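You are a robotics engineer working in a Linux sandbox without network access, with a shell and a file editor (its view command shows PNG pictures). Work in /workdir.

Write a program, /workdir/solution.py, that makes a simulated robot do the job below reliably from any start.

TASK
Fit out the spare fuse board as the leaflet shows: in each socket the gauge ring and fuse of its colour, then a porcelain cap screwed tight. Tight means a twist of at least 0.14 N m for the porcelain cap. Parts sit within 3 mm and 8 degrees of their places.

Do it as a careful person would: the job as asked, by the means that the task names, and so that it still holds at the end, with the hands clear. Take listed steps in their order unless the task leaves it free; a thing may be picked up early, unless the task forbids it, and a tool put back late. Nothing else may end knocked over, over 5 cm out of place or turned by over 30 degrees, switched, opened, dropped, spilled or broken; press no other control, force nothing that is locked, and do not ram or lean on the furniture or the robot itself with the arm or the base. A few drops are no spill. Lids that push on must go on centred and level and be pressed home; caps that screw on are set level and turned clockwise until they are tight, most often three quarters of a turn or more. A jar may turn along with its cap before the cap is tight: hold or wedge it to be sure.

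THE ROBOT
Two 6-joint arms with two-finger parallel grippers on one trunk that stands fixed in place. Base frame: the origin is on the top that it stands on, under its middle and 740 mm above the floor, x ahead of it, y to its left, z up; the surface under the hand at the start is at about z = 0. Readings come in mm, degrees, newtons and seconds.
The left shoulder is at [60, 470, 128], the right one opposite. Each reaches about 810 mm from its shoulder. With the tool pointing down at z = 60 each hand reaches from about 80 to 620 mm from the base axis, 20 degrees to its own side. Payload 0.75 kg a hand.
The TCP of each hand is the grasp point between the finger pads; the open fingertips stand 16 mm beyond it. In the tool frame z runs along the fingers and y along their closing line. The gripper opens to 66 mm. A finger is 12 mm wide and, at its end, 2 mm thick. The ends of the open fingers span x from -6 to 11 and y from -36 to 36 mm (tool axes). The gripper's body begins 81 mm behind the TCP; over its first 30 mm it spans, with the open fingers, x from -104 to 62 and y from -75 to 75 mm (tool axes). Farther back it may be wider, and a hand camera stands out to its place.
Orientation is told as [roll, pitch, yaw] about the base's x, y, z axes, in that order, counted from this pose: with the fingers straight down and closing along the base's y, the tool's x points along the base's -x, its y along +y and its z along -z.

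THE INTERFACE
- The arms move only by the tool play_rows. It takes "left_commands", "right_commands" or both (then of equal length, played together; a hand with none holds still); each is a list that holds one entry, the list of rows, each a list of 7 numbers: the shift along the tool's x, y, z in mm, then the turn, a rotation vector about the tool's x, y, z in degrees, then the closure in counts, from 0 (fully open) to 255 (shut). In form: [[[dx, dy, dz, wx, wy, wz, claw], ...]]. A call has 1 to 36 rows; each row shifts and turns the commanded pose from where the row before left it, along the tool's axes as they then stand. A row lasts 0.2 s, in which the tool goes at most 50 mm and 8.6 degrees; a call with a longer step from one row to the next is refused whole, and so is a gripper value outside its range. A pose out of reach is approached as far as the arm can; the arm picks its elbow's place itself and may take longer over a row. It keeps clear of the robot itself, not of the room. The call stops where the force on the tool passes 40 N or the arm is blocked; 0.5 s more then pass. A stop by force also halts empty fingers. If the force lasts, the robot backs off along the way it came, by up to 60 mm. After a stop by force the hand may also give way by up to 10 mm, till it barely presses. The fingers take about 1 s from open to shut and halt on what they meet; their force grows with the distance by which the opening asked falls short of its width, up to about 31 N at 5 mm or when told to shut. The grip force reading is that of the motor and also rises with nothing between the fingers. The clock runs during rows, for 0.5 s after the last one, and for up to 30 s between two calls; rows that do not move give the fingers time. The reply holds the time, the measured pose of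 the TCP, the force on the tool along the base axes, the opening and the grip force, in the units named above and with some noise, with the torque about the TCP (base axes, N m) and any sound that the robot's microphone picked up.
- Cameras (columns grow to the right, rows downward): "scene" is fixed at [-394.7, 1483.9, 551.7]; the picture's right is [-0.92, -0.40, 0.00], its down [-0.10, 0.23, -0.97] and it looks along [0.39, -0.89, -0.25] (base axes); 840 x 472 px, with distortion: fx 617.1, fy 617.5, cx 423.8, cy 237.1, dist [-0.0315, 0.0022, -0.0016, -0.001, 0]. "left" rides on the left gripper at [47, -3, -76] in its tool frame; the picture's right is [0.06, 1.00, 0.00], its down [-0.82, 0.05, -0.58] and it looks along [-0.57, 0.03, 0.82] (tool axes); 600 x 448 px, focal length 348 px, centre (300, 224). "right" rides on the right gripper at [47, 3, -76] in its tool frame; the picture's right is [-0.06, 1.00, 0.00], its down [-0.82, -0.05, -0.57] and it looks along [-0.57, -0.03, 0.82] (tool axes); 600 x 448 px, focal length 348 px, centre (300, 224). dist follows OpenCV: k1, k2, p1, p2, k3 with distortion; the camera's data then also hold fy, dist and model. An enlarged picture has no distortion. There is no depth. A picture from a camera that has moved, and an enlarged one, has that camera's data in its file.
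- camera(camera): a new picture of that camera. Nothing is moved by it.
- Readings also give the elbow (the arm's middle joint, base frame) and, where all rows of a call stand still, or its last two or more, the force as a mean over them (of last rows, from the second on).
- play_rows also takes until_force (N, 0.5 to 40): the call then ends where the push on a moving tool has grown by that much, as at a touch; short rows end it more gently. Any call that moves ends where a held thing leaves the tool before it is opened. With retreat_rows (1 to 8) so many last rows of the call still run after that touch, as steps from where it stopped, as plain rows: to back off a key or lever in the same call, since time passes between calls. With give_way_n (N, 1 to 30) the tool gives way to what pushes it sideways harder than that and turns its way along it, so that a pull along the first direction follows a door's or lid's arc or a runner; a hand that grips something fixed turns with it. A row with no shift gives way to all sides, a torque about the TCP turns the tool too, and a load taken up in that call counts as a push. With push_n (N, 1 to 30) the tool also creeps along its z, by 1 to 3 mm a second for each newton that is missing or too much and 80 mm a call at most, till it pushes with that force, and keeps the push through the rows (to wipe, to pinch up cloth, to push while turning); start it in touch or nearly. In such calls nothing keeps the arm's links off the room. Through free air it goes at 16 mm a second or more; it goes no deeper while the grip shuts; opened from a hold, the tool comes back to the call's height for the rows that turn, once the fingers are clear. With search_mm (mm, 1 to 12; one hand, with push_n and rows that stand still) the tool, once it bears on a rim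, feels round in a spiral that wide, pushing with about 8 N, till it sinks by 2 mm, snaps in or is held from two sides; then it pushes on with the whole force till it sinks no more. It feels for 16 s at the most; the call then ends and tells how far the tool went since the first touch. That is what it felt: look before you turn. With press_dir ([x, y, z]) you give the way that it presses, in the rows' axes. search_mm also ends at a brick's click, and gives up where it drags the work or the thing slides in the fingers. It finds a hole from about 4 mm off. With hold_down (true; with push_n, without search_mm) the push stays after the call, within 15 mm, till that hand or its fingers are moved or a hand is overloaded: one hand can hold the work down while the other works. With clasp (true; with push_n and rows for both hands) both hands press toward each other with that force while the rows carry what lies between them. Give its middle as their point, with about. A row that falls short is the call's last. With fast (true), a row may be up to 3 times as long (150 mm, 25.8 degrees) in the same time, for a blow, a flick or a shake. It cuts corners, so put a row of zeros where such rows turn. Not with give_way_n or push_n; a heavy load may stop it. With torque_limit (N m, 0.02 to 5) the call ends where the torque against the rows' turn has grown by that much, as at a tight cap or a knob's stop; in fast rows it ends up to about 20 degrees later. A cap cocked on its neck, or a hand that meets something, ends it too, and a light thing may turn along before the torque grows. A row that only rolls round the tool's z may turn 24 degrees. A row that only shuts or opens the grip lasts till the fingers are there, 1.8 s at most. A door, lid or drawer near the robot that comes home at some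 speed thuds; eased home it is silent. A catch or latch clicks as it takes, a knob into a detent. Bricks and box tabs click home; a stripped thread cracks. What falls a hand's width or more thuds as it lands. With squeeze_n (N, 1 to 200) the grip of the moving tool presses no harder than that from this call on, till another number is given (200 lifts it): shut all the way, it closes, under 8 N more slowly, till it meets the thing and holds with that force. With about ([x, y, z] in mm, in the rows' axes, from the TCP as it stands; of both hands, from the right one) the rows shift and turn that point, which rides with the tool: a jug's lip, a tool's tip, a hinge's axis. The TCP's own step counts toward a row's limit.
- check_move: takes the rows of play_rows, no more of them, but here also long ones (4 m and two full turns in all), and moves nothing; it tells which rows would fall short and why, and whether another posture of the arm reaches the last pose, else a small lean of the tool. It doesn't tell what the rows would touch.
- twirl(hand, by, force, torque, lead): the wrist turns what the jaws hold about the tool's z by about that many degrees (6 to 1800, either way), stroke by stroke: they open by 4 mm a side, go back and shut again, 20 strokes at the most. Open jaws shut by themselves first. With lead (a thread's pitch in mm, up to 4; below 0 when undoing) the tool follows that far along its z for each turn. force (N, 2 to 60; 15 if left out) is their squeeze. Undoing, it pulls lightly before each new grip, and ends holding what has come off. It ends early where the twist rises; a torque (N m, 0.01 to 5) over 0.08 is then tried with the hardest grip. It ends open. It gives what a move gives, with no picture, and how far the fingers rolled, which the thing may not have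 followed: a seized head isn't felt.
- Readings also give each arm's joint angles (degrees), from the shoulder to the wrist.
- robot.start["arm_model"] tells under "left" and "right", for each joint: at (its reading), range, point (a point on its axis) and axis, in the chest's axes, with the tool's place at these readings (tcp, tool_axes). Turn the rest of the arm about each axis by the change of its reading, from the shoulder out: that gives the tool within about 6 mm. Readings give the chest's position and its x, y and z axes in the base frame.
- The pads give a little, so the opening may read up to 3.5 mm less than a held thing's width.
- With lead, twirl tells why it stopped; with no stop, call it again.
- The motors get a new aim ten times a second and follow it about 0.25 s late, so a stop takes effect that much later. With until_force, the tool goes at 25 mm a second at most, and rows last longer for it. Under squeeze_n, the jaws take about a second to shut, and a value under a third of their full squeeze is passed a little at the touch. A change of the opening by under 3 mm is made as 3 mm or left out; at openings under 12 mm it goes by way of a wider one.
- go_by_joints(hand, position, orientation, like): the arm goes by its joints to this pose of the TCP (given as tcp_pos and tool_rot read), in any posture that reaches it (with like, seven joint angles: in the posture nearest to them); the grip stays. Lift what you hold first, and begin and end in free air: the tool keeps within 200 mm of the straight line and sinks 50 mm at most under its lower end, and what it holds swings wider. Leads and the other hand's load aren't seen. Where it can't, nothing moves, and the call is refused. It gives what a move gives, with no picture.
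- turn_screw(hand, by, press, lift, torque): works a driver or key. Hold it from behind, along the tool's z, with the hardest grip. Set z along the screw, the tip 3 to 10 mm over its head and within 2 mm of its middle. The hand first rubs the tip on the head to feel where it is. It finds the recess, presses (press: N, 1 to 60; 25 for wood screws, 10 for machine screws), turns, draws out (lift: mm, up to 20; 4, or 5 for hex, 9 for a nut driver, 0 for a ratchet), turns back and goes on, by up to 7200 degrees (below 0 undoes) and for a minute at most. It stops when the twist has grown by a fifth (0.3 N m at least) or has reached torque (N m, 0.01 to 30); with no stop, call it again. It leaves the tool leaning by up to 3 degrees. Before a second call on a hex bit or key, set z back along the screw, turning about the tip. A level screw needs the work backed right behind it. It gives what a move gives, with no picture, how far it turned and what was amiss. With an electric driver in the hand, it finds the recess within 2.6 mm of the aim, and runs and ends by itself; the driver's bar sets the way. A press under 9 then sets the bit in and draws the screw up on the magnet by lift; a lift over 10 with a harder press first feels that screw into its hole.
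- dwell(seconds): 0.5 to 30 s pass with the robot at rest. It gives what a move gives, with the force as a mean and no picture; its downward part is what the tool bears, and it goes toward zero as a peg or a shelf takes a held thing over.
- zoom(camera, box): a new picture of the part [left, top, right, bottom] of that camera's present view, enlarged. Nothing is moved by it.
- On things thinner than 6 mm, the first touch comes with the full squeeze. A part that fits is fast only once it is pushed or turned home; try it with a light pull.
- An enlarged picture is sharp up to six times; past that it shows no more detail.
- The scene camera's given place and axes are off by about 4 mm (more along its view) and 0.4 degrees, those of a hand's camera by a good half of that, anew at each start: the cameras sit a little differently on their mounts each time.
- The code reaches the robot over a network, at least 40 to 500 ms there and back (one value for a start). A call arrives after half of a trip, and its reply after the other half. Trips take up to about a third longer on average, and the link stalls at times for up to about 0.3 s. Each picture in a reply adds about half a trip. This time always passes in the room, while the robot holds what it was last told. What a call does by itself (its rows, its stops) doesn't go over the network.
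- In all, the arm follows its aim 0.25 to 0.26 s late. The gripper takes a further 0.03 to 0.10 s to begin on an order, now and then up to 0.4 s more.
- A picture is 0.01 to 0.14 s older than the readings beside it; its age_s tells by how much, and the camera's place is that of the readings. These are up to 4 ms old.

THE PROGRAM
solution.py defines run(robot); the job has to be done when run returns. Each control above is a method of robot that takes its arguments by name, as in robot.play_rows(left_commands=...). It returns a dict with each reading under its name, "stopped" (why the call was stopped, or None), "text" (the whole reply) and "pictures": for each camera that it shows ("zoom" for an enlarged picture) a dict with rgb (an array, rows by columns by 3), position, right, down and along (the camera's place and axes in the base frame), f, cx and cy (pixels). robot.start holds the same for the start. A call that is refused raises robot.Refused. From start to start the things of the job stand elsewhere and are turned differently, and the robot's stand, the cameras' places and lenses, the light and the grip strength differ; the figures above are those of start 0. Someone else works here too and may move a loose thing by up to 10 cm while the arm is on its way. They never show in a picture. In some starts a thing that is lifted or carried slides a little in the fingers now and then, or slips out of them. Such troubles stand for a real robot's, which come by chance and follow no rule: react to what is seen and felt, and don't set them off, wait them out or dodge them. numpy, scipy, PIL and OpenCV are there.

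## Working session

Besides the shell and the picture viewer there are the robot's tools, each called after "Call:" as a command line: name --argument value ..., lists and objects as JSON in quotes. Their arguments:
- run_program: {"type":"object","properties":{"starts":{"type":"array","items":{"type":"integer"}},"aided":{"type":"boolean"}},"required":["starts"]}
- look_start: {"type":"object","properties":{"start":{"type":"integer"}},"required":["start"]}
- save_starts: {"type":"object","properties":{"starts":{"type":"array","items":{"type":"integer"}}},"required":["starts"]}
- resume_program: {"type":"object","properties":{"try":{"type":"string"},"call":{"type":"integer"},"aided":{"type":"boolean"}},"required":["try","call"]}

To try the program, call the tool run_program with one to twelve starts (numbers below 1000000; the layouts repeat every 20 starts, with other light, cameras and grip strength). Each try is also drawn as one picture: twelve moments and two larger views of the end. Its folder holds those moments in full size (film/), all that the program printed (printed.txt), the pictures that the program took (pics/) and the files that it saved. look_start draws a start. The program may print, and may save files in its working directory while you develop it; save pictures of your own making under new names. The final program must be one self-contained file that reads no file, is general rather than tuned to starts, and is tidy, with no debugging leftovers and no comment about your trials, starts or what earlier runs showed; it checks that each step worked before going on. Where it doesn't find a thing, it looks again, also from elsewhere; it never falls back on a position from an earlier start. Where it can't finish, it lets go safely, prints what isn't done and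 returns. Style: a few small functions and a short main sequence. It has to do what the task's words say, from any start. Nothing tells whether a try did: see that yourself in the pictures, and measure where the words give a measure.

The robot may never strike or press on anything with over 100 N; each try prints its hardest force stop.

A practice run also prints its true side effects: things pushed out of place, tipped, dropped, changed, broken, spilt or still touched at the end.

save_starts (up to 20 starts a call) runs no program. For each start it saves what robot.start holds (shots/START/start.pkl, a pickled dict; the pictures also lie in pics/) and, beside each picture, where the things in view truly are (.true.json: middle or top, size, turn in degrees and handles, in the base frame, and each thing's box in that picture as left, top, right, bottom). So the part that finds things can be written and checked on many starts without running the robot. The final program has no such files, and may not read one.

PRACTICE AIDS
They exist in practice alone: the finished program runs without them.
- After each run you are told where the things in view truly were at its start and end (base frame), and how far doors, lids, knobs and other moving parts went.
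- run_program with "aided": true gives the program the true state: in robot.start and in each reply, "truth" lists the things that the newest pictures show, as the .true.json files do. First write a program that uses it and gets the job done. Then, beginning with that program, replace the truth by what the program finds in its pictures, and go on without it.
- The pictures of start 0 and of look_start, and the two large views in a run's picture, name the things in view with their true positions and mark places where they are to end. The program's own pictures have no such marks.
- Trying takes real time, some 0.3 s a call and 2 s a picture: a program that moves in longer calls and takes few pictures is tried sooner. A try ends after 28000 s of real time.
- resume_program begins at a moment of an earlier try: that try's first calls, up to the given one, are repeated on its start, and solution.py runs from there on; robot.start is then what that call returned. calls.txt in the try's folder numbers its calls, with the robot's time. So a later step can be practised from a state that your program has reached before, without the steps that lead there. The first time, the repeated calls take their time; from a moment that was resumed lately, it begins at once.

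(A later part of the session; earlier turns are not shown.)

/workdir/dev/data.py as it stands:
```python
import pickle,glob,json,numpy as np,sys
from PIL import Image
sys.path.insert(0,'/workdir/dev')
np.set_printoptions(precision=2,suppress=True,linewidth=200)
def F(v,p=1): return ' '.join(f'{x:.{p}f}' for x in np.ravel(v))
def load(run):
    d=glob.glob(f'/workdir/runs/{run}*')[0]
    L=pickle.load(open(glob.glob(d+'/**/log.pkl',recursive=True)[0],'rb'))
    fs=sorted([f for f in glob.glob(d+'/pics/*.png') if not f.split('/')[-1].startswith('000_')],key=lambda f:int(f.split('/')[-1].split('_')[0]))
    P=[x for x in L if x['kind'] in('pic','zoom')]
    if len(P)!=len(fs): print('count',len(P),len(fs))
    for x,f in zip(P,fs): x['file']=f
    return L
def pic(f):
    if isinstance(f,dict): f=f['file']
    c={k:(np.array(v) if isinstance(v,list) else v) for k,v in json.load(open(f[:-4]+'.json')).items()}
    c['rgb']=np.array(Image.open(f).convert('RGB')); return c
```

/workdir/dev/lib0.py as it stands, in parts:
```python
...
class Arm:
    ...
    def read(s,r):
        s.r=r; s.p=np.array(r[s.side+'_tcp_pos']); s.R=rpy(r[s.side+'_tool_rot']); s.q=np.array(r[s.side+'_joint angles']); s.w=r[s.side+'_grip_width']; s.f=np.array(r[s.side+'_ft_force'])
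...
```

View /workdir/dev/m.png

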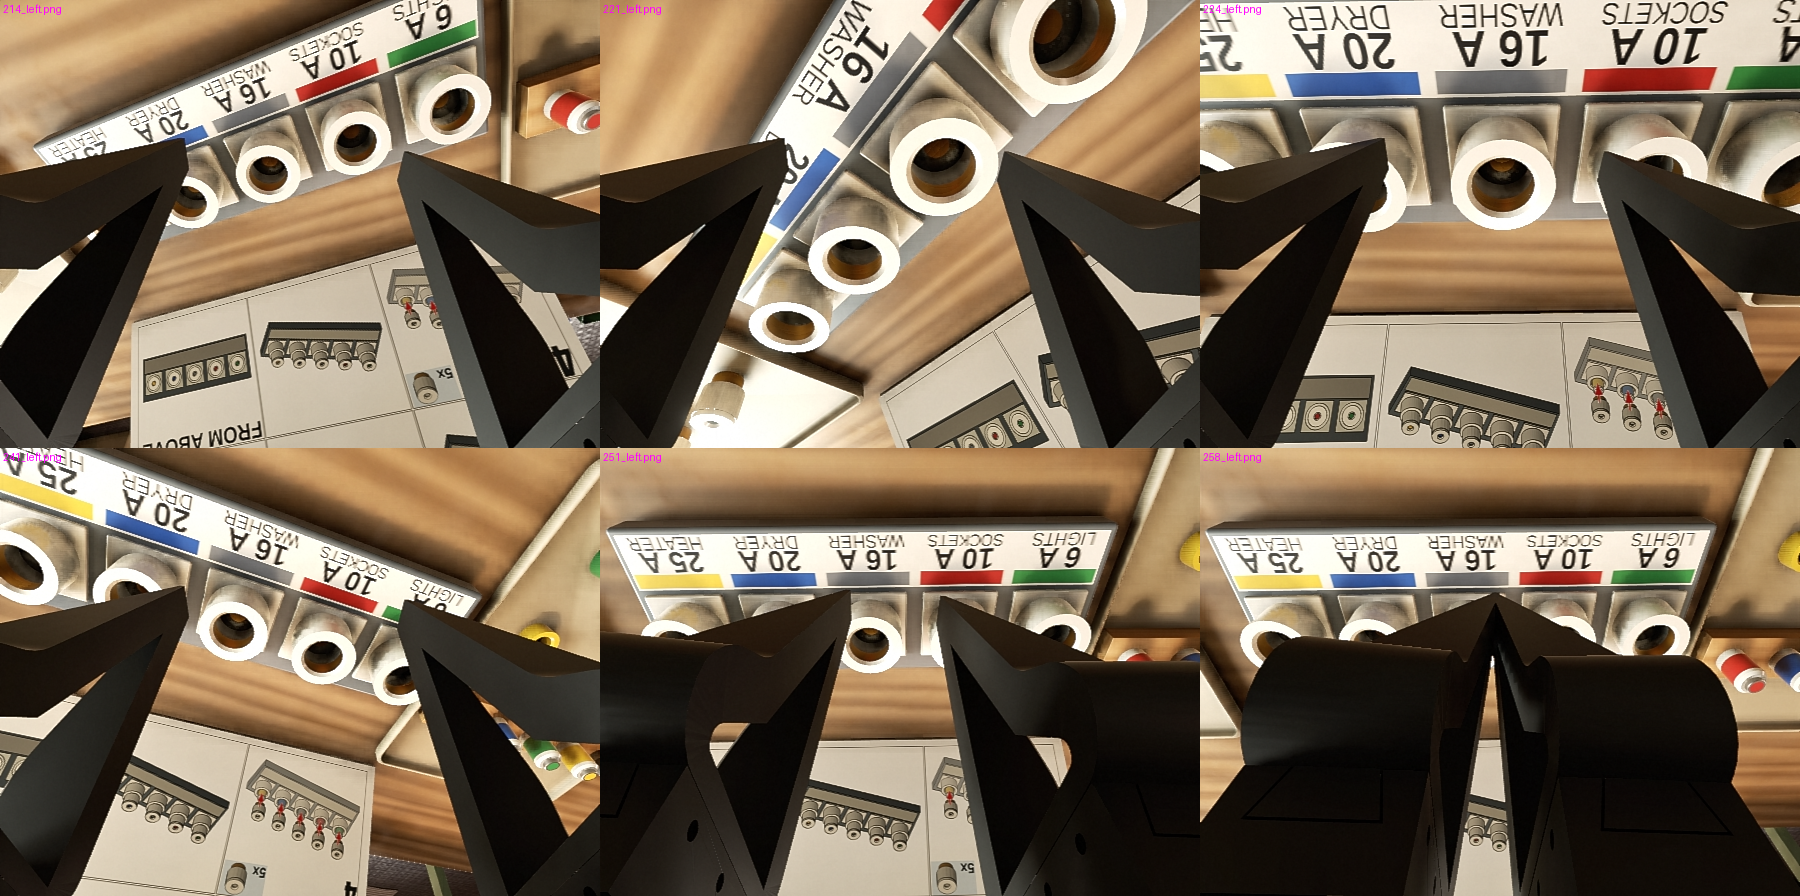

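```bash
cd /workdir/dev; cat > a2.py <<'E'
from data import *
from lib0 import *
from scipy.optimize import least_squares
P='/workdir/runs/004_start2/pics/'
# hand-picked points -> rough dims
obs={'224':dict(s2=(303,183),b1=[(85,73),(217,72),(221,94),(94,96)],b2=[(235,71),(366,69),(363,91),(238,94)],b3=[(385,69),(516,66),(506,89),(380,91)],s1=(155,186)),
 '251':dict(s2=(272,194),s4=(459,189),b0=[(30,127),(119,126),(123,139),(37,140)],b4=[(415,122),(496,121),(490,134),(411,135)],lab=[(10,83),(509,83)]),
 '214':dict(s2=(267,172),s3=(357,142),s4=(453,109),b3=[(294,89),(376,58),(377,73),(297,103)],b4=[(387,53),(475,19),(477,36),(389,69)]),
 '221':dict(s2=(343,166),s1=(254,259),s0=(189,324))}
def pts(m,k):
    zb,x0,x1,hw,xs,xl,yl=m
    if k=='lab': return np.array([[xl,-yl,zb],[xl,yl,zb]])
    y=(int(k[1])-2)*60
    if k[0]=='s': return np.array([[xs,y,54.]])
    return np.array([[x0,y-hw,zb],[x0,y+hw,zb],[x1,y+hw,zb],[x1,y-hw,zb]])
cams={k:pic(P+k+'_left.png') for k in obs}
Rb=Rot.from_euler('z',1,degrees=True).as_matrix(); pb=np.array([392,60,0.])
def res(x):
    r=[]
    for i,(n,o) in enumerate(obs.items()):
        c=cams[n]; d=x[7+6*i:13+6*i]; A=Rot.from_rotvec(d[3:],degrees=True).as_matrix()@np.c_[c['right'],c['down'],c['along']]
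        for k,uv in o.items():
            X=(pts(x[:7],k)@Rb.T+pb-c['position']-d[:3])@A; r+=list((X[:,:2]/X[:,2:]*c['f']+[300,224]-np.array(uv)).ravel())
        r+=list(d*.02)
    r.append((x[5]+52)*10)
    return r
s=least_squares(res,np.r_[20,-18,-9,26.5,22,-52,150,np.zeros(24)]); print(s.x[:7],s.x[7:].reshape(-1,6),np.std(s.fun))
E
python3 a2.py
```

```text
[ 24.   -27.21 -17.98  26.49   6.26 -52.   146.21] [[-23.22  -0.52  -8.91   1.04  -9.52  -2.89]
 [ -7.6  -10.42  -9.56   2.27  -3.65  -1.93]
 [-25.83  -5.57 -18.89   1.49  -8.42  -2.14]
 [  0.18  -1.18  -0.08  -0.35  -0.27  -3.14]] 0.5329265700359888
```

```bash
cd /workdir/dev; cat > a3.py <<'E'
from a2 import *
import cv2
from scipy.ndimage import map_coordinates, gaussian_filter1d
names='zb x0 x1 hw xs xl yl xl2 Ro Rb zb2 hp zp Rc'.split()
m0=np.array([24,-27.2,-18,26.5,6.3,-52,146.2,-17,21,13.3,52,23.5,28,15])
def model(m,eye):
    zb,x0,x1,hw,xs,xl,yl,xl2,Ro,Rb_,zb2,hp,zp,Rc=m; P=[];N=[];G=[]
    def line(a,b,n,k,g):
        for t in np.linspace(.1,.9,k): P.append(np.array(a)*(1-t)+np.array(b)*t); N.append(n); G.append(g)
    for y in np.arange(-2,3)*60.:
        line((x0,y-hw,zb),(x0,y+hw,zb),(1,0,0),8,0); line((x1,y-hw,zb),(x1,y+hw,zb),(-1,0,0),8,1)
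        for s in(-1,1): line((x0,y+s*hw,zb),(x1,y+s*hw,zb),(0,-s,0),4,2)
        line((xl,y-hw,zb),(xl,y+hw,zb),(-1,0,0),6,3); line((xl2,y-hw,zb),(xl2,y+hw,zb),(1,0,0),6,4)
        line((xs-hp,y-hp,zp),(xs-hp,y+hp,zp),(-1,0,0),6,5)
        for a in np.arange(24)*np.pi/12:
            u=np.array([np.cos(a),np.sin(a),0]); c=np.array([xs,y,54.]); 
            if u@(eye-c-Ro*u)<0: P.append(c+Ro*u); N.append(u); G.append(6)
            else: P.append(c+Ro*u); N.append(u); G.append(7)
            c[2]=zb2; v=eye-c-Rb_*u
            if u@v<.3*v[2]: P.append(c+Rb_*u); N.append(-u); G.append(8)
    for s in(-1,1): line((xl,s*yl,zb),(x0,s*yl,zb),(0,s,0),6,9)
    return np.array(P),np.array(N,float),np.array(G)
views=[]
for i,n in enumerate(obs):
    views.append((cams[n],i)); views.append((pic(P+f'{int(n)+1}_zoom.png'),i))
def frame(c,d): return Rb.T@(c['position']+d[:3]-pb),Rb.T@Rot.from_rotvec(d[3:],degrees=True).as_matrix()@np.c_[c['right'],c['down'],c['along']]
def proj(c,d,X):
    e,A=frame(c,d); Y=(X-e)@A; return Y[:,:2]/Y[:,2:]*c['f']+[c['cx']-.5,c['cy']-.5]
x=np.r_[m0,s.x[7:]]; nm=len(m0)
for rng in(5,3,2,1.5,1.2):
    M=[]
    for c,i in views:
        d=x[nm+6*i:nm+6*i+6]; eye=frame(c,d)[0]; X,N,G=model(x[:nm],eye); T=np.cross(N,[0,0,1.]); z=c['f']/348
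        u=proj(c,d,X); t=proj(c,d,X+T*.1)-u; n=np.c_[t[:,1],-t[:,0]]; n/=np.linalg.norm(n,axis=1)[:,None]; n*=np.sign(((proj(c,d,X+N*.1)-u)*n).sum(1))[:,None]
        g=cv2.GaussianBlur(c['rgb'].min(2).astype('f4'),(0,0),.7); ss=np.arange(-rng*z-1,rng*z+1.01,.1)
        S=u[:,None]+n[:,None]*ss[None,:,None]; pr=map_coordinates(g,[S[...,1],S[...,0]],order=3,mode='nearest'); gr=-np.gradient(pr,axis=1)*10; k=gr.argmax(1)
        dark=cv2.dilate(cv2.morphologyEx((c['rgb'].max(2)<70).astype('u1'),cv2.MORPH_OPEN,np.ones((9,9))),np.ones((1,1)))
        ok=(u[:,0]>5)&(u[:,0]<595)&(u[:,1]>5)&(u[:,1]<443)&(gr.max(1)>10)&(k>0)&(k<len(ss)-1)&(pr.max(1)>170)
        M.append((eye,ok,(u+n*ss[k][:,None])[ok],n[ok],G[ok]))
    def res2(x):
        r=[((proj(c,x[nm+6*i:nm+6*i+6],model(x[:nm],eye)[0][ok])-q)*n).sum(1) for (c,i),(eye,ok,q,n,G) in zip(views,M)]
        return np.concatenate(r+[[(x[5]+52)*10],(x[:nm]-m0)*.01])
    so=least_squares(res2,x,loss='cauchy',f_scale=.3,max_nfev=8); x=so.x
    print(' '.join(f'{a}={b:.2f}' for a,b in zip(names,x)),np.median(np.abs(so.fun)))
print(x[nm:].reshape(-1,6)); G=np.concatenate([m[4] for m in M]); r=so.fun[:len(G)]
print([(g,int((G==g).sum()),round(float(np.median(r[G==g])),2),round(float(np.median(np.abs(r[G==g]))),2)) for g in range(10)])
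ims=[]
for (c,i),(eye,ok,q,n,G) in zip(views,M):
    im=c['rgb'].copy(); d=x[nm+6*i:nm+6*i+6]
    for u in proj(c,d,model(x[:nm],eye)[0]): cv2.circle(im,tuple(int(v*16) for v in u),16,(255,0,255),-1,cv2.LINE_AA,4)
    for z in (0,x[0]):
        cv2.polylines(im,[(proj(c,d,np.array([[-55,-160,z],[55,-160,z],[55,160,z],[-55,160,z]]))*16).astype('i4')],True,(0,255,255),1,cv2.LINE_AA,4)
    ims.append(im)
Image.fromarray(np.vstack([np.hstack([ims[1],ims[2]]),np.hstack([ims[4],ims[7]])])).save('m.png')
E
time python3 a3.py | tail -11
```

```text
[ 24.   -27.21 -17.98  26.49   6.26 -52.   146.21] [[-23.22  -0.52  -8.91   1.04  -9.52  -2.89]
 [ -7.6  -10.42  -9.56   2.27  -3.65  -1.93]
 [-25.83  -5.57 -18.89   1.49  -8.42  -2.14]
 [  0.18  -1.18  -0.08  -0.35  -0.27  -3.14]] 0.5329265700359888Traceback (most recent call last):
  File "/workdir/dev/a3.py", line 43, in <module>
    so=least_squares(res2,x,loss='cauchy',f_scale=.3,max_nfev=8); x=so.x
    return func(*args, **kwargs)
    result = trf(vector_fun.fun, vector_fun.jac, x0, f0, J0, lb, ub, ftol, xtol,
                 gtol, max_nfev, x_scale, loss_function, tr_solver,
                 tr_options.copy(), verbose, callback=callback_wrapped)
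    return trf_no_bounds(
        fun, jac, x0, f0, J0, ftol, xtol, gtol, max_nfev, x_scale,
        loss_function, tr_solver, tr_options, verbose, callback=callback)
    f_new = fun(x_new)
    self._update_fun()
    ~~~~~~~~~~~~~~~~^^
    self.f = self.fun_wrapped(xp_copy(self.x))
             ~~~~~~~~~~~~~~~~^^^^^^^^^^^^^^^^^
    return np.atleast_1d(self.fun(x))
                         ~~~~~~~~^^^
    return self.f(x, *self.args, **self.kwargs)
           ~~~~~~^^^^^^^^^^^^^^^^^^^^^^^^^^^^^^
  File "/workdir/dev/a3.py", line 41, in res2
    r=[((proj(c,x[nm+6*i:nm+6*i+6],model(x[:nm],eye)[0][ok])-q)*n).sum(1) for (c,i),(eye,ok,q,n,G) in zip(views,M)]
                                   ~~~~~~~~~~~~~~~~~~~~^^^^
IndexError: boolean index did not match indexed array along axis 0; size of axis is 421 but size of corresponding boolean axis is 419

real	0m1.782s
user	0m1.784s
sys	0m0.114s
```

View /workdir/dev/m.png

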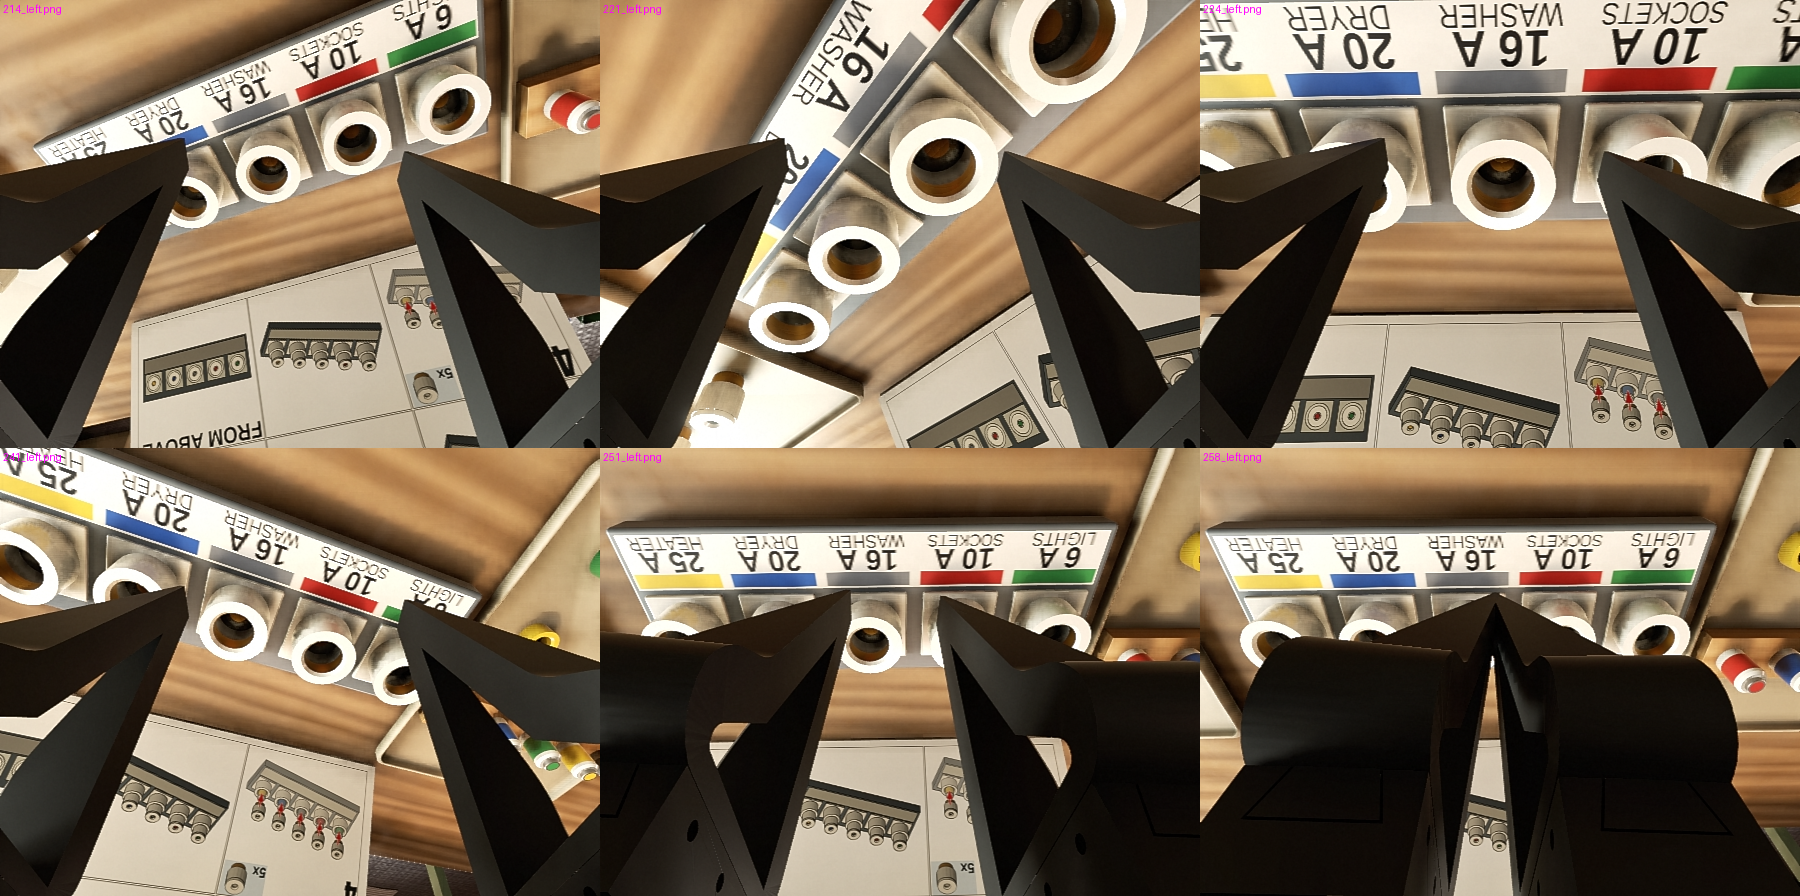

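```bash
cd /workdir/dev; rm -f m.png; sed -i 's/c\[2\]=zb2; v=eye-c-Rb_\*u/c[2]=zb2; v=eye-np.array([8,y,52.])-13*u/' a3.py; time python3 a3.py | tail -10
```

```text
zb=23.33 x0=-28.10 x1=-18.88 hw=26.52 xs=6.86 xl=-52.22 yl=146.32 xl2=-15.54 Ro=21.10 Rb=12.69 zb2=51.90 hp=24.14 zp=27.76 Rc=15.00 1.1311794352124387
zb=23.19 x0=-27.83 x1=-18.61 hw=26.50 xs=8.07 xl=-52.17 yl=146.86 xl2=-17.46 Ro=21.17 Rb=12.69 zb2=52.52 hp=23.94 zp=28.20 Rc=15.00 0.5193957526692654
zb=22.13 x0=-27.58 x1=-18.36 hw=26.50 xs=8.17 xl=-51.92 yl=149.69 xl2=-16.79 Ro=21.02 Rb=12.77 zb2=51.80 hp=24.39 zp=29.91 Rc=15.00 0.3384969505907113
zb=22.16 x0=-27.59 x1=-18.33 hw=26.50 xs=8.20 xl=-51.92 yl=149.66 xl2=-16.92 Ro=21.11 Rb=12.77 zb2=51.91 hp=24.42 zp=29.90 Rc=15.00 0.3045453385949354
zb=23.63 x0=-31.25 x1=-22.08 hw=26.51 xs=5.45 xl=-55.41 yl=149.86 xl2=-20.67 Ro=21.06 Rb=12.75 zb2=52.14 hp=25.33 zp=30.52 Rc=15.00 0.24440581743460887
[[-14.8    0.11  -5.58   0.58  -4.59  -3.  ]
 [-11.    -3.11  -8.88   0.91  -3.36  -2.58]
 [-18.77  -3.08 -12.49   0.76  -5.41  -2.58]
 [ -6.34  -1.57  -0.75   0.49  -1.91  -2.94]]
[(0, 171, -0.02, 0.21), (1, 110, -0.07, 0.23), (2, 170, -0.06, 0.19), (3, 72, -0.03, 0.16), (4, 85, 0.09, 0.21), (5, 19, 1.01, 1.01), (6, 209, -0.13, 0.35), (7, 146, -0.09, 0.35), (8, 136, -0.1, 0.23), (9, 15, -0.21, 0.63)]
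real	0m16.180s
user	0m17.416s
sys	0m0.163s
```

```bash
cd /workdir/dev; sed -i 's/^for rng in(5,3,2,1.5,1.2):/for rng in(5,3,3,3,2,2,2,1.5,1.5,1.2):/; s/max_nfev=8)/max_nfev=25,x_scale="jac")/; s/\[\[(x\[5\]+52)\*10\],/[[(x[5]+52)*.1]*100,/; s/6.3,-52,146.2,-17,21,13.3,52,23.5,28/8,-52,150,-17,21,12.8,52,24,28/' a3.py; time python3 a3.py | tail -9
```

```text
zb=25.57 x0=-27.99 x1=-18.96 hw=26.52 xs=9.97 xl=-52.00 yl=151.04 xl2=-17.60 Ro=21.00 Rb=12.77 zb2=52.05 hp=19.99 zp=4.15 Rc=15.00 0.11217925826220009
zb=25.57 x0=-27.99 x1=-18.96 hw=26.52 xs=9.97 xl=-52.00 yl=151.05 xl2=-17.60 Ro=21.00 Rb=12.76 zb2=52.05 hp=20.03 zp=4.25 Rc=15.00 0.11069154661427315
zb=25.56 x0=-27.99 x1=-18.96 hw=26.52 xs=9.96 xl=-52.00 yl=151.04 xl2=-17.60 Ro=21.00 Rb=12.76 zb2=52.06 hp=20.04 zp=4.31 Rc=15.00 0.11081757005650261
zb=25.56 x0=-27.99 x1=-18.96 hw=26.52 xs=9.96 xl=-52.00 yl=151.03 xl2=-17.60 Ro=21.00 Rb=12.76 zb2=52.05 hp=29.07 zp=25.94 Rc=15.00 0.11470588446708993
[[-5.28 -0.02 -1.93  0.56 -2.17 -2.93]
 [-2.22 -1.25 -5.21  0.44 -1.93 -2.73]
 [-2.6  -2.45 -6.26  0.53 -2.18 -2.63]
 [-2.24 -1.75 -1.1   0.57 -2.13 -2.92]]
[(0, 204, -0.01, 0.2), (1, 150, -0.0, 0.19), (2, 204, -0.09, 0.1), (3, 85, 0.01, 0.11), (4, 115, -0.08, 0.1), (5, 35, 0.02, 0.21), (6, 209, -0.1, 0.2), (7, 179, -0.01, 0.21), (8, 148, -0.08, 0.19), (9, 9, -0.02, 0.08)]
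real	1m0.822s
user	1m7.346s
sys	0m0.206s
```

View /workdir/dev/m.png

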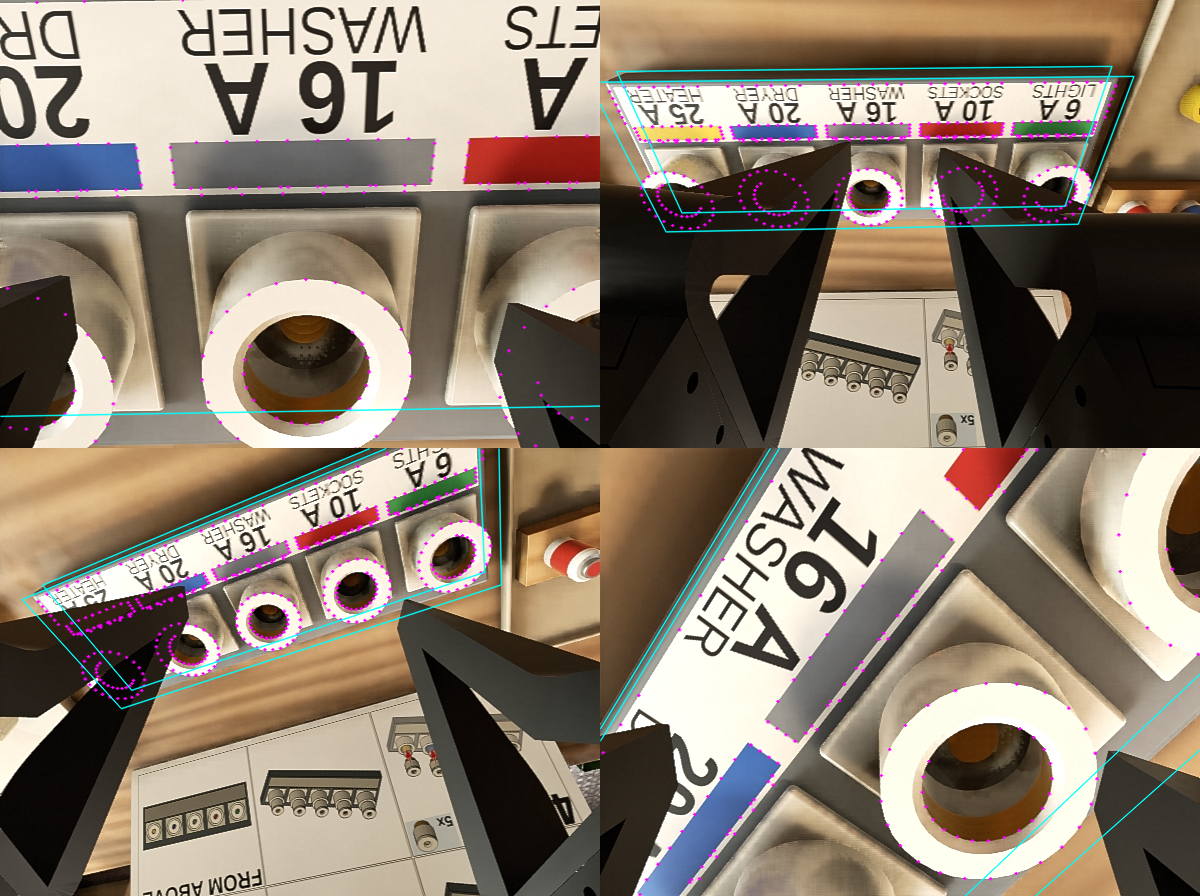

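```bash
cd /workdir/dev
cat > v1.py <<'E'
import cv2
import numpy as np
from scipy.spatial.transform import Rotation

UP = np.array([0.0, 0.0, 1.0])
PITCH, SOCKET_TOP, LABEL_TOP = 62.0, 54.0, 24.6
COLOURS = ("green", "red", "grey", "blue", "yellow")
HUES = {"green": 132, "red": 358, "blue": 217, "yellow": 48}


def turn(vector):
    return Rotation.from_rotvec(vector, degrees=True).as_matrix()


def angles(matrix):
    return Rotation.from_matrix(matrix).as_rotvec(degrees=True)


def pose(place=(0, 0, 0), axes=np.eye(3)):
    out = np.eye(4)
    out[:3, :3], out[:3, 3] = axes, place
    return out


def apply(frame, points):
    return np.asarray(points) @ frame[:3, :3].T + frame[:3, 3]


def unit(vectors):
    return vectors / (np.linalg.norm(vectors, axis=-1, keepdims=True) + 1e-9)


inv, norm = np.linalg.inv, np.linalg.norm


class View:
    def __init__(self, picture, frame=None):
        self.rgb = cv2.GaussianBlur(picture["rgb"].astype(np.float32), (0, 0), 0.8)
        self.f, self.centre = picture["f"], np.array([picture["cx"], picture["cy"]]) - 0.5
        self.read = pose(picture["position"], turn(angles(np.c_[picture["right"], picture["down"], picture["along"]])))
        self.frame = self.read if frame is None else frame
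        self.free = np.zeros(self.rgb.shape[:2], np.float32)
        self.free[3:-3, 3:-3] = 1

    def pixels(self, points):
        return points[..., :2] / np.maximum(points[..., 2:], 1) * self.f + self.centre

    def sample(self, image, pixels):
        pixels = pixels.astype(np.float32)
        return cv2.remap(image, pixels[..., 0], pixels[..., 1], cv2.INTER_LINEAR)

    def sees(self, pixels):
        return self.sample(self.free, pixels[None])[0] > 0.99


def find_edges(view, pixels, normals, signs, reach):
    """Offset along each normal to the best edge near by, and that edge's strength."""
    steps = np.arange(-reach - 1.5, reach + 1.6, 0.5)
    strip = view.sample(view.rgb, pixels[:, None] + normals[:, None] * steps[:, None])
    fall = (strip[:, :-4] - strip[:, 4:]) / 2
    white = strip.min(2)
    strength = np.where(signs[:, None] == 0, norm(fall, axis=2), signs[:, None] * (white[:, :-4] - white[:, 4:]) / 2)
    before, middle, after = strength[:, :-2], strength[:, 1:-1], strength[:, 2:]
    peaks = np.where((middle >= before) & (middle > after), np.maximum(middle, 0), 0)
    best = np.arange(len(pixels)), (np.sqrt(peaks) * np.exp(-0.5 * (steps[3:-3] / reach) ** 2)).argmax(1)
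    shift = 0.25 * (before[best] - after[best]) / np.minimum(before[best] - 2 * middle[best] + after[best], -1e-3)
    return steps[3:-3][best[1]] + np.clip(shift, -0.25, 0.25), peaks[best]


def fit(view, outline, guess, slack, reaches, faint=6):
    """Pose in the camera that lays an outline on the picture's edges; and which edges agree."""
    seen, hits = guess, np.zeros(0, bool)
    for reach in reaches:
        points, tangents, signs = outline(inv(seen)[:3, 3])
        keep = view.sees(view.pixels(apply(seen, points)))
        if keep.sum() < 12:
            return seen, np.zeros(1, bool)
        points, tangents, signs = points[keep], tangents[keep], signs[keep]
        pixels = view.pixels(apply(seen, points))
        normals = unit(view.pixels(apply(seen, points + 0.1 * tangents)) - pixels)[:, ::-1] * [-1, 1]
        offsets, strength = find_edges(view, pixels, normals, signs, reach)
        found = pixels + normals * offsets[:, None]
        for _ in range(5):
            at = apply(seen, points)
            miss = ((found - view.pixels(at)) * normals).sum(1)
            pull = np.c_[normals, -(normals * at[:, :2]).sum(1) / at[:, 2]] * view.f / at[:, 2:] @ seen[:3, :3]
            slope = np.c_[pull, np.radians(np.cross(points, pull))]
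            weight = np.clip(strength / faint - 0.5, 0, 1) / (1 + (miss / (0.25 * reach)) ** 2) ** 2
            away = inv(seen) @ guess
            stiff = (0.5 * reach / np.asarray(slack, float)) ** 2
            step = np.linalg.solve(slope.T * weight @ slope + np.diag(stiff),
                                   slope.T @ (weight * miss) + stiff * np.r_[away[:3, 3], angles(away[:3, :3])])
            seen = seen @ pose(step[:3], turn(step[3:]))
        hits = (strength > faint) & (np.abs(miss) < 0.5 * reach)
    view.dbg = (pixels, found, hits, miss)
    return seen, hits


def circle(radius, height, count=48):
    """Points, tangents and outward directions of a level circle."""
    around = np.arange(count) * 2 * np.pi / count
    out = np.c_[np.cos(around), np.sin(around), np.zeros(count)]
    return out * radius + height * UP, np.cross(UP, out), out


def socket_place(index, height=SOCKET_TOP):
    return np.array([0, (2 - index) * PITCH, height])


def board_outline(eye):
    """Edges of the label, its colour bars and the sockets; white lies left of each tangent."""
    edges = []

    def line(start, end, count):
        start, end = np.array([*start, LABEL_TOP]), np.array([*end, LABEL_TOP])
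        edges.append(np.c_[start + np.linspace(0.15, 0.85, count)[:, None] * (end - start), np.tile(unit(end - start), (count, 1))])

    for index in range(5):
        centre = socket_place(index, 0)
        low, high = centre[1] - 27.4, centre[1] + 27.4
        line((-39.2, low), (-39.2, high), 8)
        line((-29.9, high), (-29.9, low), 4)
        line((-28.5, low), (-28.5, high), 4)
        line((-39.2, high), (-29.9, high), 5)
        line((-29.9, low), (-39.2, low), 5)
        line((-64.0, high), (-64.0, low), 8)
        points, tangents, _ = circle(21.7, SOCKET_TOP, 32)
        edges.append(np.c_[points + centre, tangents])
        points, tangents, out = circle(13.2, SOCKET_TOP - 2, 24)
        sight = eye - centre - points
        edges.append(np.c_[points + centre, -tangents][(out * sight).sum(1) < 0.8 * sight[:, 2]])
    line((-64.0, -156), (-39.2, -156), 6)
    line((-39.2, 156), (-64.0, 156), 6)
    edges = np.vstack(edges)
    return edges[:, :3], edges[:, 3:], np.ones(len(edges))


def likeness(rgb, colour):
    """How much each pixel has this colour, from 0 to 1."""
    hue, saturation, value = cv2.split(cv2.cvtColor(rgb, cv2.COLOR_RGB2HSV))
    if colour == "white":
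        return np.clip((rgb.min(2) - 110) / 60, 0, 1) * np.clip((0.25 - saturation) / 0.1, 0, 1)
    width = {"green": 45, "red": 16, "blue": 25, "yellow": 12}[colour]
    near = np.clip(2 - 2 * np.abs((hue - HUES[colour] + 180) % 360 - 180) / width, 0, 1)
    return near * np.clip((saturation - 0.25) / 0.15, 0, 1) * np.clip((value - 35) / 25, 0, 1)


def plan(view, frame, size, step):
    """The picture laid onto a frame's xy plane, where it is seen, and the points of that grid."""
    grid = np.mgrid[-size[0]:size[0] + 0.1:step, -size[1]:size[1] + 0.1:step, 0:1][..., 0].transpose(1, 2, 0)
    pixels = view.pixels(apply(inv(view.frame) @ frame, grid))
    return view.sample(view.rgb, pixels), view.sample(view.free, pixels), apply(frame, grid)


def spot_board(view, near, reach, yaws):
    """Rough pose of the board from its row of colour bars on white."""
    best = (0, None)
    for yaw in yaws:
        frame = near @ pose(LABEL_TOP * UP, turn(yaw * UP))
        rgb, free, grid = plan(view, frame, (reach + 70, reach + 160), 2)
        white = cv2.blur(likeness(rgb, "white") * free, (31, 11))
        score = 0
        for colour in HUES:
            like = likeness(rgb, colour) * free
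            bar = np.maximum(cv2.blur(like, (27, 5)) - cv2.blur(like, (35, 17)), 0)
            shift = (COLOURS.index(colour) - 2) * 31
            score = score + np.roll(bar, (17, shift), (0, 1)) * np.minimum(0.5 + np.roll(white, (26, shift), (0, 1)), 0.8)
        score, grid = score[35:-35, 80:-80], grid[35:-35, 80:-80]
        if score.max() > best[0]:
            best = score.max(), pose(grid.reshape(-1, 3)[score.argmax()] - LABEL_TOP * frame[:3, 2], frame[:3, :3])
    return best
E
cat > a4.py <<'E'
from data import *
from v1 import *
import time
def darkmask(v):
    d=cv2.morphologyEx((v.rgb.max(2)<75).astype('u1'),cv2.MORPH_OPEN,np.ones((7,7)))
    n,l,st,_=cv2.connectedComponentsWithStats(d); d=np.isin(l,[i for i in range(1,n) if st[i,4]>8000]).astype('u1')
    v.free[cv2.dilate(d,np.ones((9,9)))>0]=0
def tboard(truth):
    b=[t for t in truth if t['name']=='spare fuse board'][0]
    return pose([*b['centre'][:2],0],turn((b['yaw']+90)*UP))@pose([12,0,0])
def track(c,B,reach=40,yaws=(-6,-3,0,3,6)):
    v=View(c); darkmask(v)
    sc,B1=spot_board(v,B,reach,yaws)
    if B1 is None: return v,0,None,np.zeros(1)
    S,h=fit(v,board_outline,inv(v.frame)@B1,[20,20,20,5,5,5],(10,7,5,3,2,1.5))
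    return v,sc,S,h
if __name__=='__main__':
  for s in range(20):
    B=tboard(json.load(open(f'../shots/{s}/pics/000_scene.true.json'))['things']); o=''
    for cam in('left','right'):
        t=time.time(); v,sc,S,h=track(pic(f'../shots/{s}/pics/000_{cam}.png'),pose([380,0,0]),130,range(-21,22,3))
        if S is None: o+=' | none'; continue
        C=B@inv(S); o+=f' | {sc:.2f} {h.sum()}/{len(h)} {np.median(np.abs(v.dbg[3])) if len(h)>1 else 0:.2f} d {F(C[:3,3]-v.read[:3,3])} r {F(angles(C[:3,:3]@v.read[:3,:3].T))}'
    print(s,o)
E
time python3 a4.py
```

```text
0  | 1.00 134/188 0.49 d -1.9 -8.2 0.2 r -1.3 -2.3 -2.8 | 1.87 262/352 0.30 d 5.1 -1.7 -5.8 r 3.8 2.0 3.2
1  | 1.06 144/167 0.27 d -0.1 -5.8 -2.5 r 1.1 0.5 2.8 | 1.53 252/435 0.54 d -2.2 1.4 -6.4 r -0.1 -2.5 4.4
2  | 1.91 271/346 0.34 d 4.5 -0.4 0.5 r 0.2 -0.9 -2.3 | 1.41 237/288 0.32 d -0.4 1.5 -0.4 r 2.3 2.4 -0.7
3  | 1.02 192/209 0.16 d 0.2 -1.3 -4.6 r 2.9 -1.3 -1.9 | 0.97 191/266 0.43 d 13.3 -9.3 8.7 r 1.0 6.1 1.9
4  | 1.54 234/265 0.32 d -1.4 -9.4 -7.4 r -0.1 -2.3 -1.4 | 1.72 278/294 0.16 d -1.0 -0.7 -4.9 r 1.6 2.4 0.8
5  | 1.05 186/208 0.25 d -0.1 -8.2 -6.6 r 1.1 -2.9 1.4 | 1.58 236/323 0.43 d 8.6 2.5 -7.0 r -1.0 -1.0 3.1
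6  | 1.17 241/263 0.18 d -4.0 -8.4 -3.9 r -1.1 -1.3 2.4 | 0.61 296/321 0.13 d -0.9 -4.4 -3.3 r 1.1 1.5 2.9
7  | none | 1.84 216/335 0.40 d 6.3 7.4 0.9 r 0.3 0.9 -1.3
8  | 1.33 269/315 0.33 d 0.1 -5.9 -8.9 r 0.9 -2.4 2.4 | 1.57 309/346 0.25 d 1.2 5.3 -8.7 r -2.3 -1.7 -0.6
9  | 0.80 109/150 0.48 d 8.6 -1.3 -8.6 r -0.9 0.9 1.3 | 1.58 319/350 0.29 d -3.3 17.3 -14.6 r -1.0 -5.5 -4.4
10  | 1.63 275/331 0.30 d -1.3 -2.9 -6.9 r -0.5 -0.9 -0.3 | 1.36 207/300 0.42 d -1.5 -0.3 -5.7 r -2.4 -2.0 0.8
11  | 0.50 114/117 0.21 d 0.7 -9.4 -4.4 r 2.1 -2.1 -0.3 | 1.83 303/381 0.33 d -2.7 4.8 -3.2 r 2.7 -0.3 -3.0
12  | 1.02 244/265 0.25 d 2.8 3.4 2.3 r -2.3 3.5 2.1 | 1.21 281/331 0.26 d -5.1 -0.6 -0.6 r -1.3 -0.9 0.7
13  | 1.00 184/220 0.32 d 6.6 -2.0 -6.3 r 3.5 -0.6 0.5 | 0.20 215/258 0.25 d 5.6 -1.2 -4.5 r -1.1 0.2 2.6
14  | 0.04 10/24 0.95 d -300.7 -90.3 4.0 r 0.7 0.5 20.2 | 1.98 266/402 0.48 d 5.6 -5.2 -4.3 r 0.3 1.9 -0.4
15  | 1.38 275/350 0.41 d 4.4 -4.1 -10.5 r -1.2 -1.9 -1.5 | 1.03 255/317 0.30 d -1.5 5.8 -4.3 r -0.5 -2.2 -0.0
16  | 1.34 313/339 0.18 d -0.2 -1.9 -7.1 r -2.8 0.6 1.4 | 1.67 310/384 0.34 d -7.8 4.9 -2.2 r 0.4 -2.0 -1.2
17  | 1.25 164/205 0.32 d 5.6 1.4 -9.7 r 0.3 0.9 -0.4 | 1.94 242/352 0.43 d 0.9 -1.1 -6.0 r 1.7 -1.0 0.9
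18  | 1.19 134/196 0.36 d 8.2 5.3 -11.7 r 0.3 0.8 -1.0 | 0.00 0/39 1.25 d -19.2 178.7 -0.0 r 0.0 -0.0 7.0
19  | 1.86 191/249 0.34 d 3.6 -3.0 -7.0 r 0.1 -0.3 -0.3 | 1.47 256/395 0.37 d 3.1 -5.1 -3.5 r 0.6 2.0 1.9
real	0m7.798s
user	0m7.673s
sys	0m0.191s
```

```bash
cd /workdir/dev; cat > a5.py <<'E'
from a4 import *
import v1,inspect
cases=[]
for s in range(20):
    B=tboard(json.load(open(f'../shots/{s}/pics/000_scene.true.json'))['things'])
    for cam in('left','right'):
        v=View(pic(f'../shots/{s}/pics/000_{cam}.png')); darkmask(v); sc,B1=spot_board(v,pose([380,0,0]),130,range(-21,22,3))
        if sc>.15: cases.append((s,cam,v,B,B1))
src=inspect.getsource(v1.fit)
for name,rep,re in [('a',None,(10,10,7,7,5,5,4,3,3,2,2,1.5)),('b','(1 + (miss / (0.3 * reach)) ** 2)',(10,10,7,7,5,5,4,3,3,2,2,1.5)),('c','(1 + (miss / (0.6 * reach)) ** 2)',(10,10,7,7,5,5,4,3,3,2,2,1.5)),('d','(1 + (miss / (0.6 * reach)) ** 2)',(6,6,6,6,4,4,3,3,2,1.5)),('e','(1 + (miss / (0.6 * reach)) ** 2)',(8,6,4,3,2,1.5))]:
    g=dict(v1.__dict__); exec(src.replace('(1 + (miss / (0.25 * reach)) ** 2) ** 2',rep) if rep else src,g); o=[]; ims=[]
    for s,cam,v,B,B1 in cases:
        S,h=g['fit'](v,board_outline,inv(v.frame)@B1,[20,20,20,5,5,5],re); o.append(np.median(np.abs(v.dbg[3])))
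        if name=='d':
            im=v.rgb.astype('u1')
            for u,k in zip(v.dbg[0],h): cv2.circle(im,tuple(int(x*16) for x in u),16,(0,255,0) if k else (255,0,255),-1,cv2.LINE_AA,4)
            ims.append(im[:260])
    print(name,F(np.sort(o),2))
    if ims: k=np.argsort(o)[::-1]; Image.fromarray(np.vstack([np.hstack([ims[k[0]],ims[k[1]]]),np.hstack([ims[k[2]],ims[k[3]]])])).save('m.png')
E
time python3 a5.py
```

```text
a 0.14 0.15 0.17 0.18 0.18 0.20 0.23 0.25 0.25 0.25 0.25 0.27 0.29 0.29 0.30 0.30 0.30 0.32 0.32 0.33 0.33 0.33 0.33 0.34 0.35 0.35 0.36 0.37 0.38 0.38 0.40 0.43 0.43 0.44 0.44 0.46 0.55
b 0.13 0.17 0.18 0.18 0.20 0.20 0.25 0.25 0.27 0.27 0.28 0.29 0.29 0.30 0.32 0.33 0.34 0.34 0.35 0.35 0.35 0.37 0.37 0.37 0.37 0.39 0.42 0.43 0.43 0.44 0.45 0.45 0.47 0.49 0.51 0.51 0.53
c 0.13 0.18 0.18 0.19 0.20 0.21 0.25 0.26 0.27 0.28 0.28 0.29 0.30 0.32 0.33 0.35 0.35 0.35 0.36 0.36 0.36 0.36 0.37 0.38 0.39 0.40 0.45 0.47 0.47 0.47 0.48 0.52 0.53 0.54 0.55 0.56 0.58
d 0.14 0.18 0.18 0.19 0.19 0.21 0.26 0.26 0.28 0.28 0.28 0.29 0.31 0.32 0.32 0.35 0.35 0.35 0.35 0.36 0.36 0.37 0.37 0.39 0.39 0.40 0.46 0.46 0.47 0.47 0.48 0.51 0.53 0.54 0.55 0.56 0.60
e 0.13 0.18 0.18 0.19 0.19 0.21 0.25 0.25 0.28 0.28 0.29 0.29 0.31 0.32 0.32 0.34 0.35 0.35 0.35 0.36 0.36 0.37 0.37 0.38 0.39 0.41 0.45 0.47 0.47 0.48 0.48 0.52 0.52 0.54 0.55 0.56 0.61
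real	0m12.817s
user	0m12.815s
sys	0m0.212s
```

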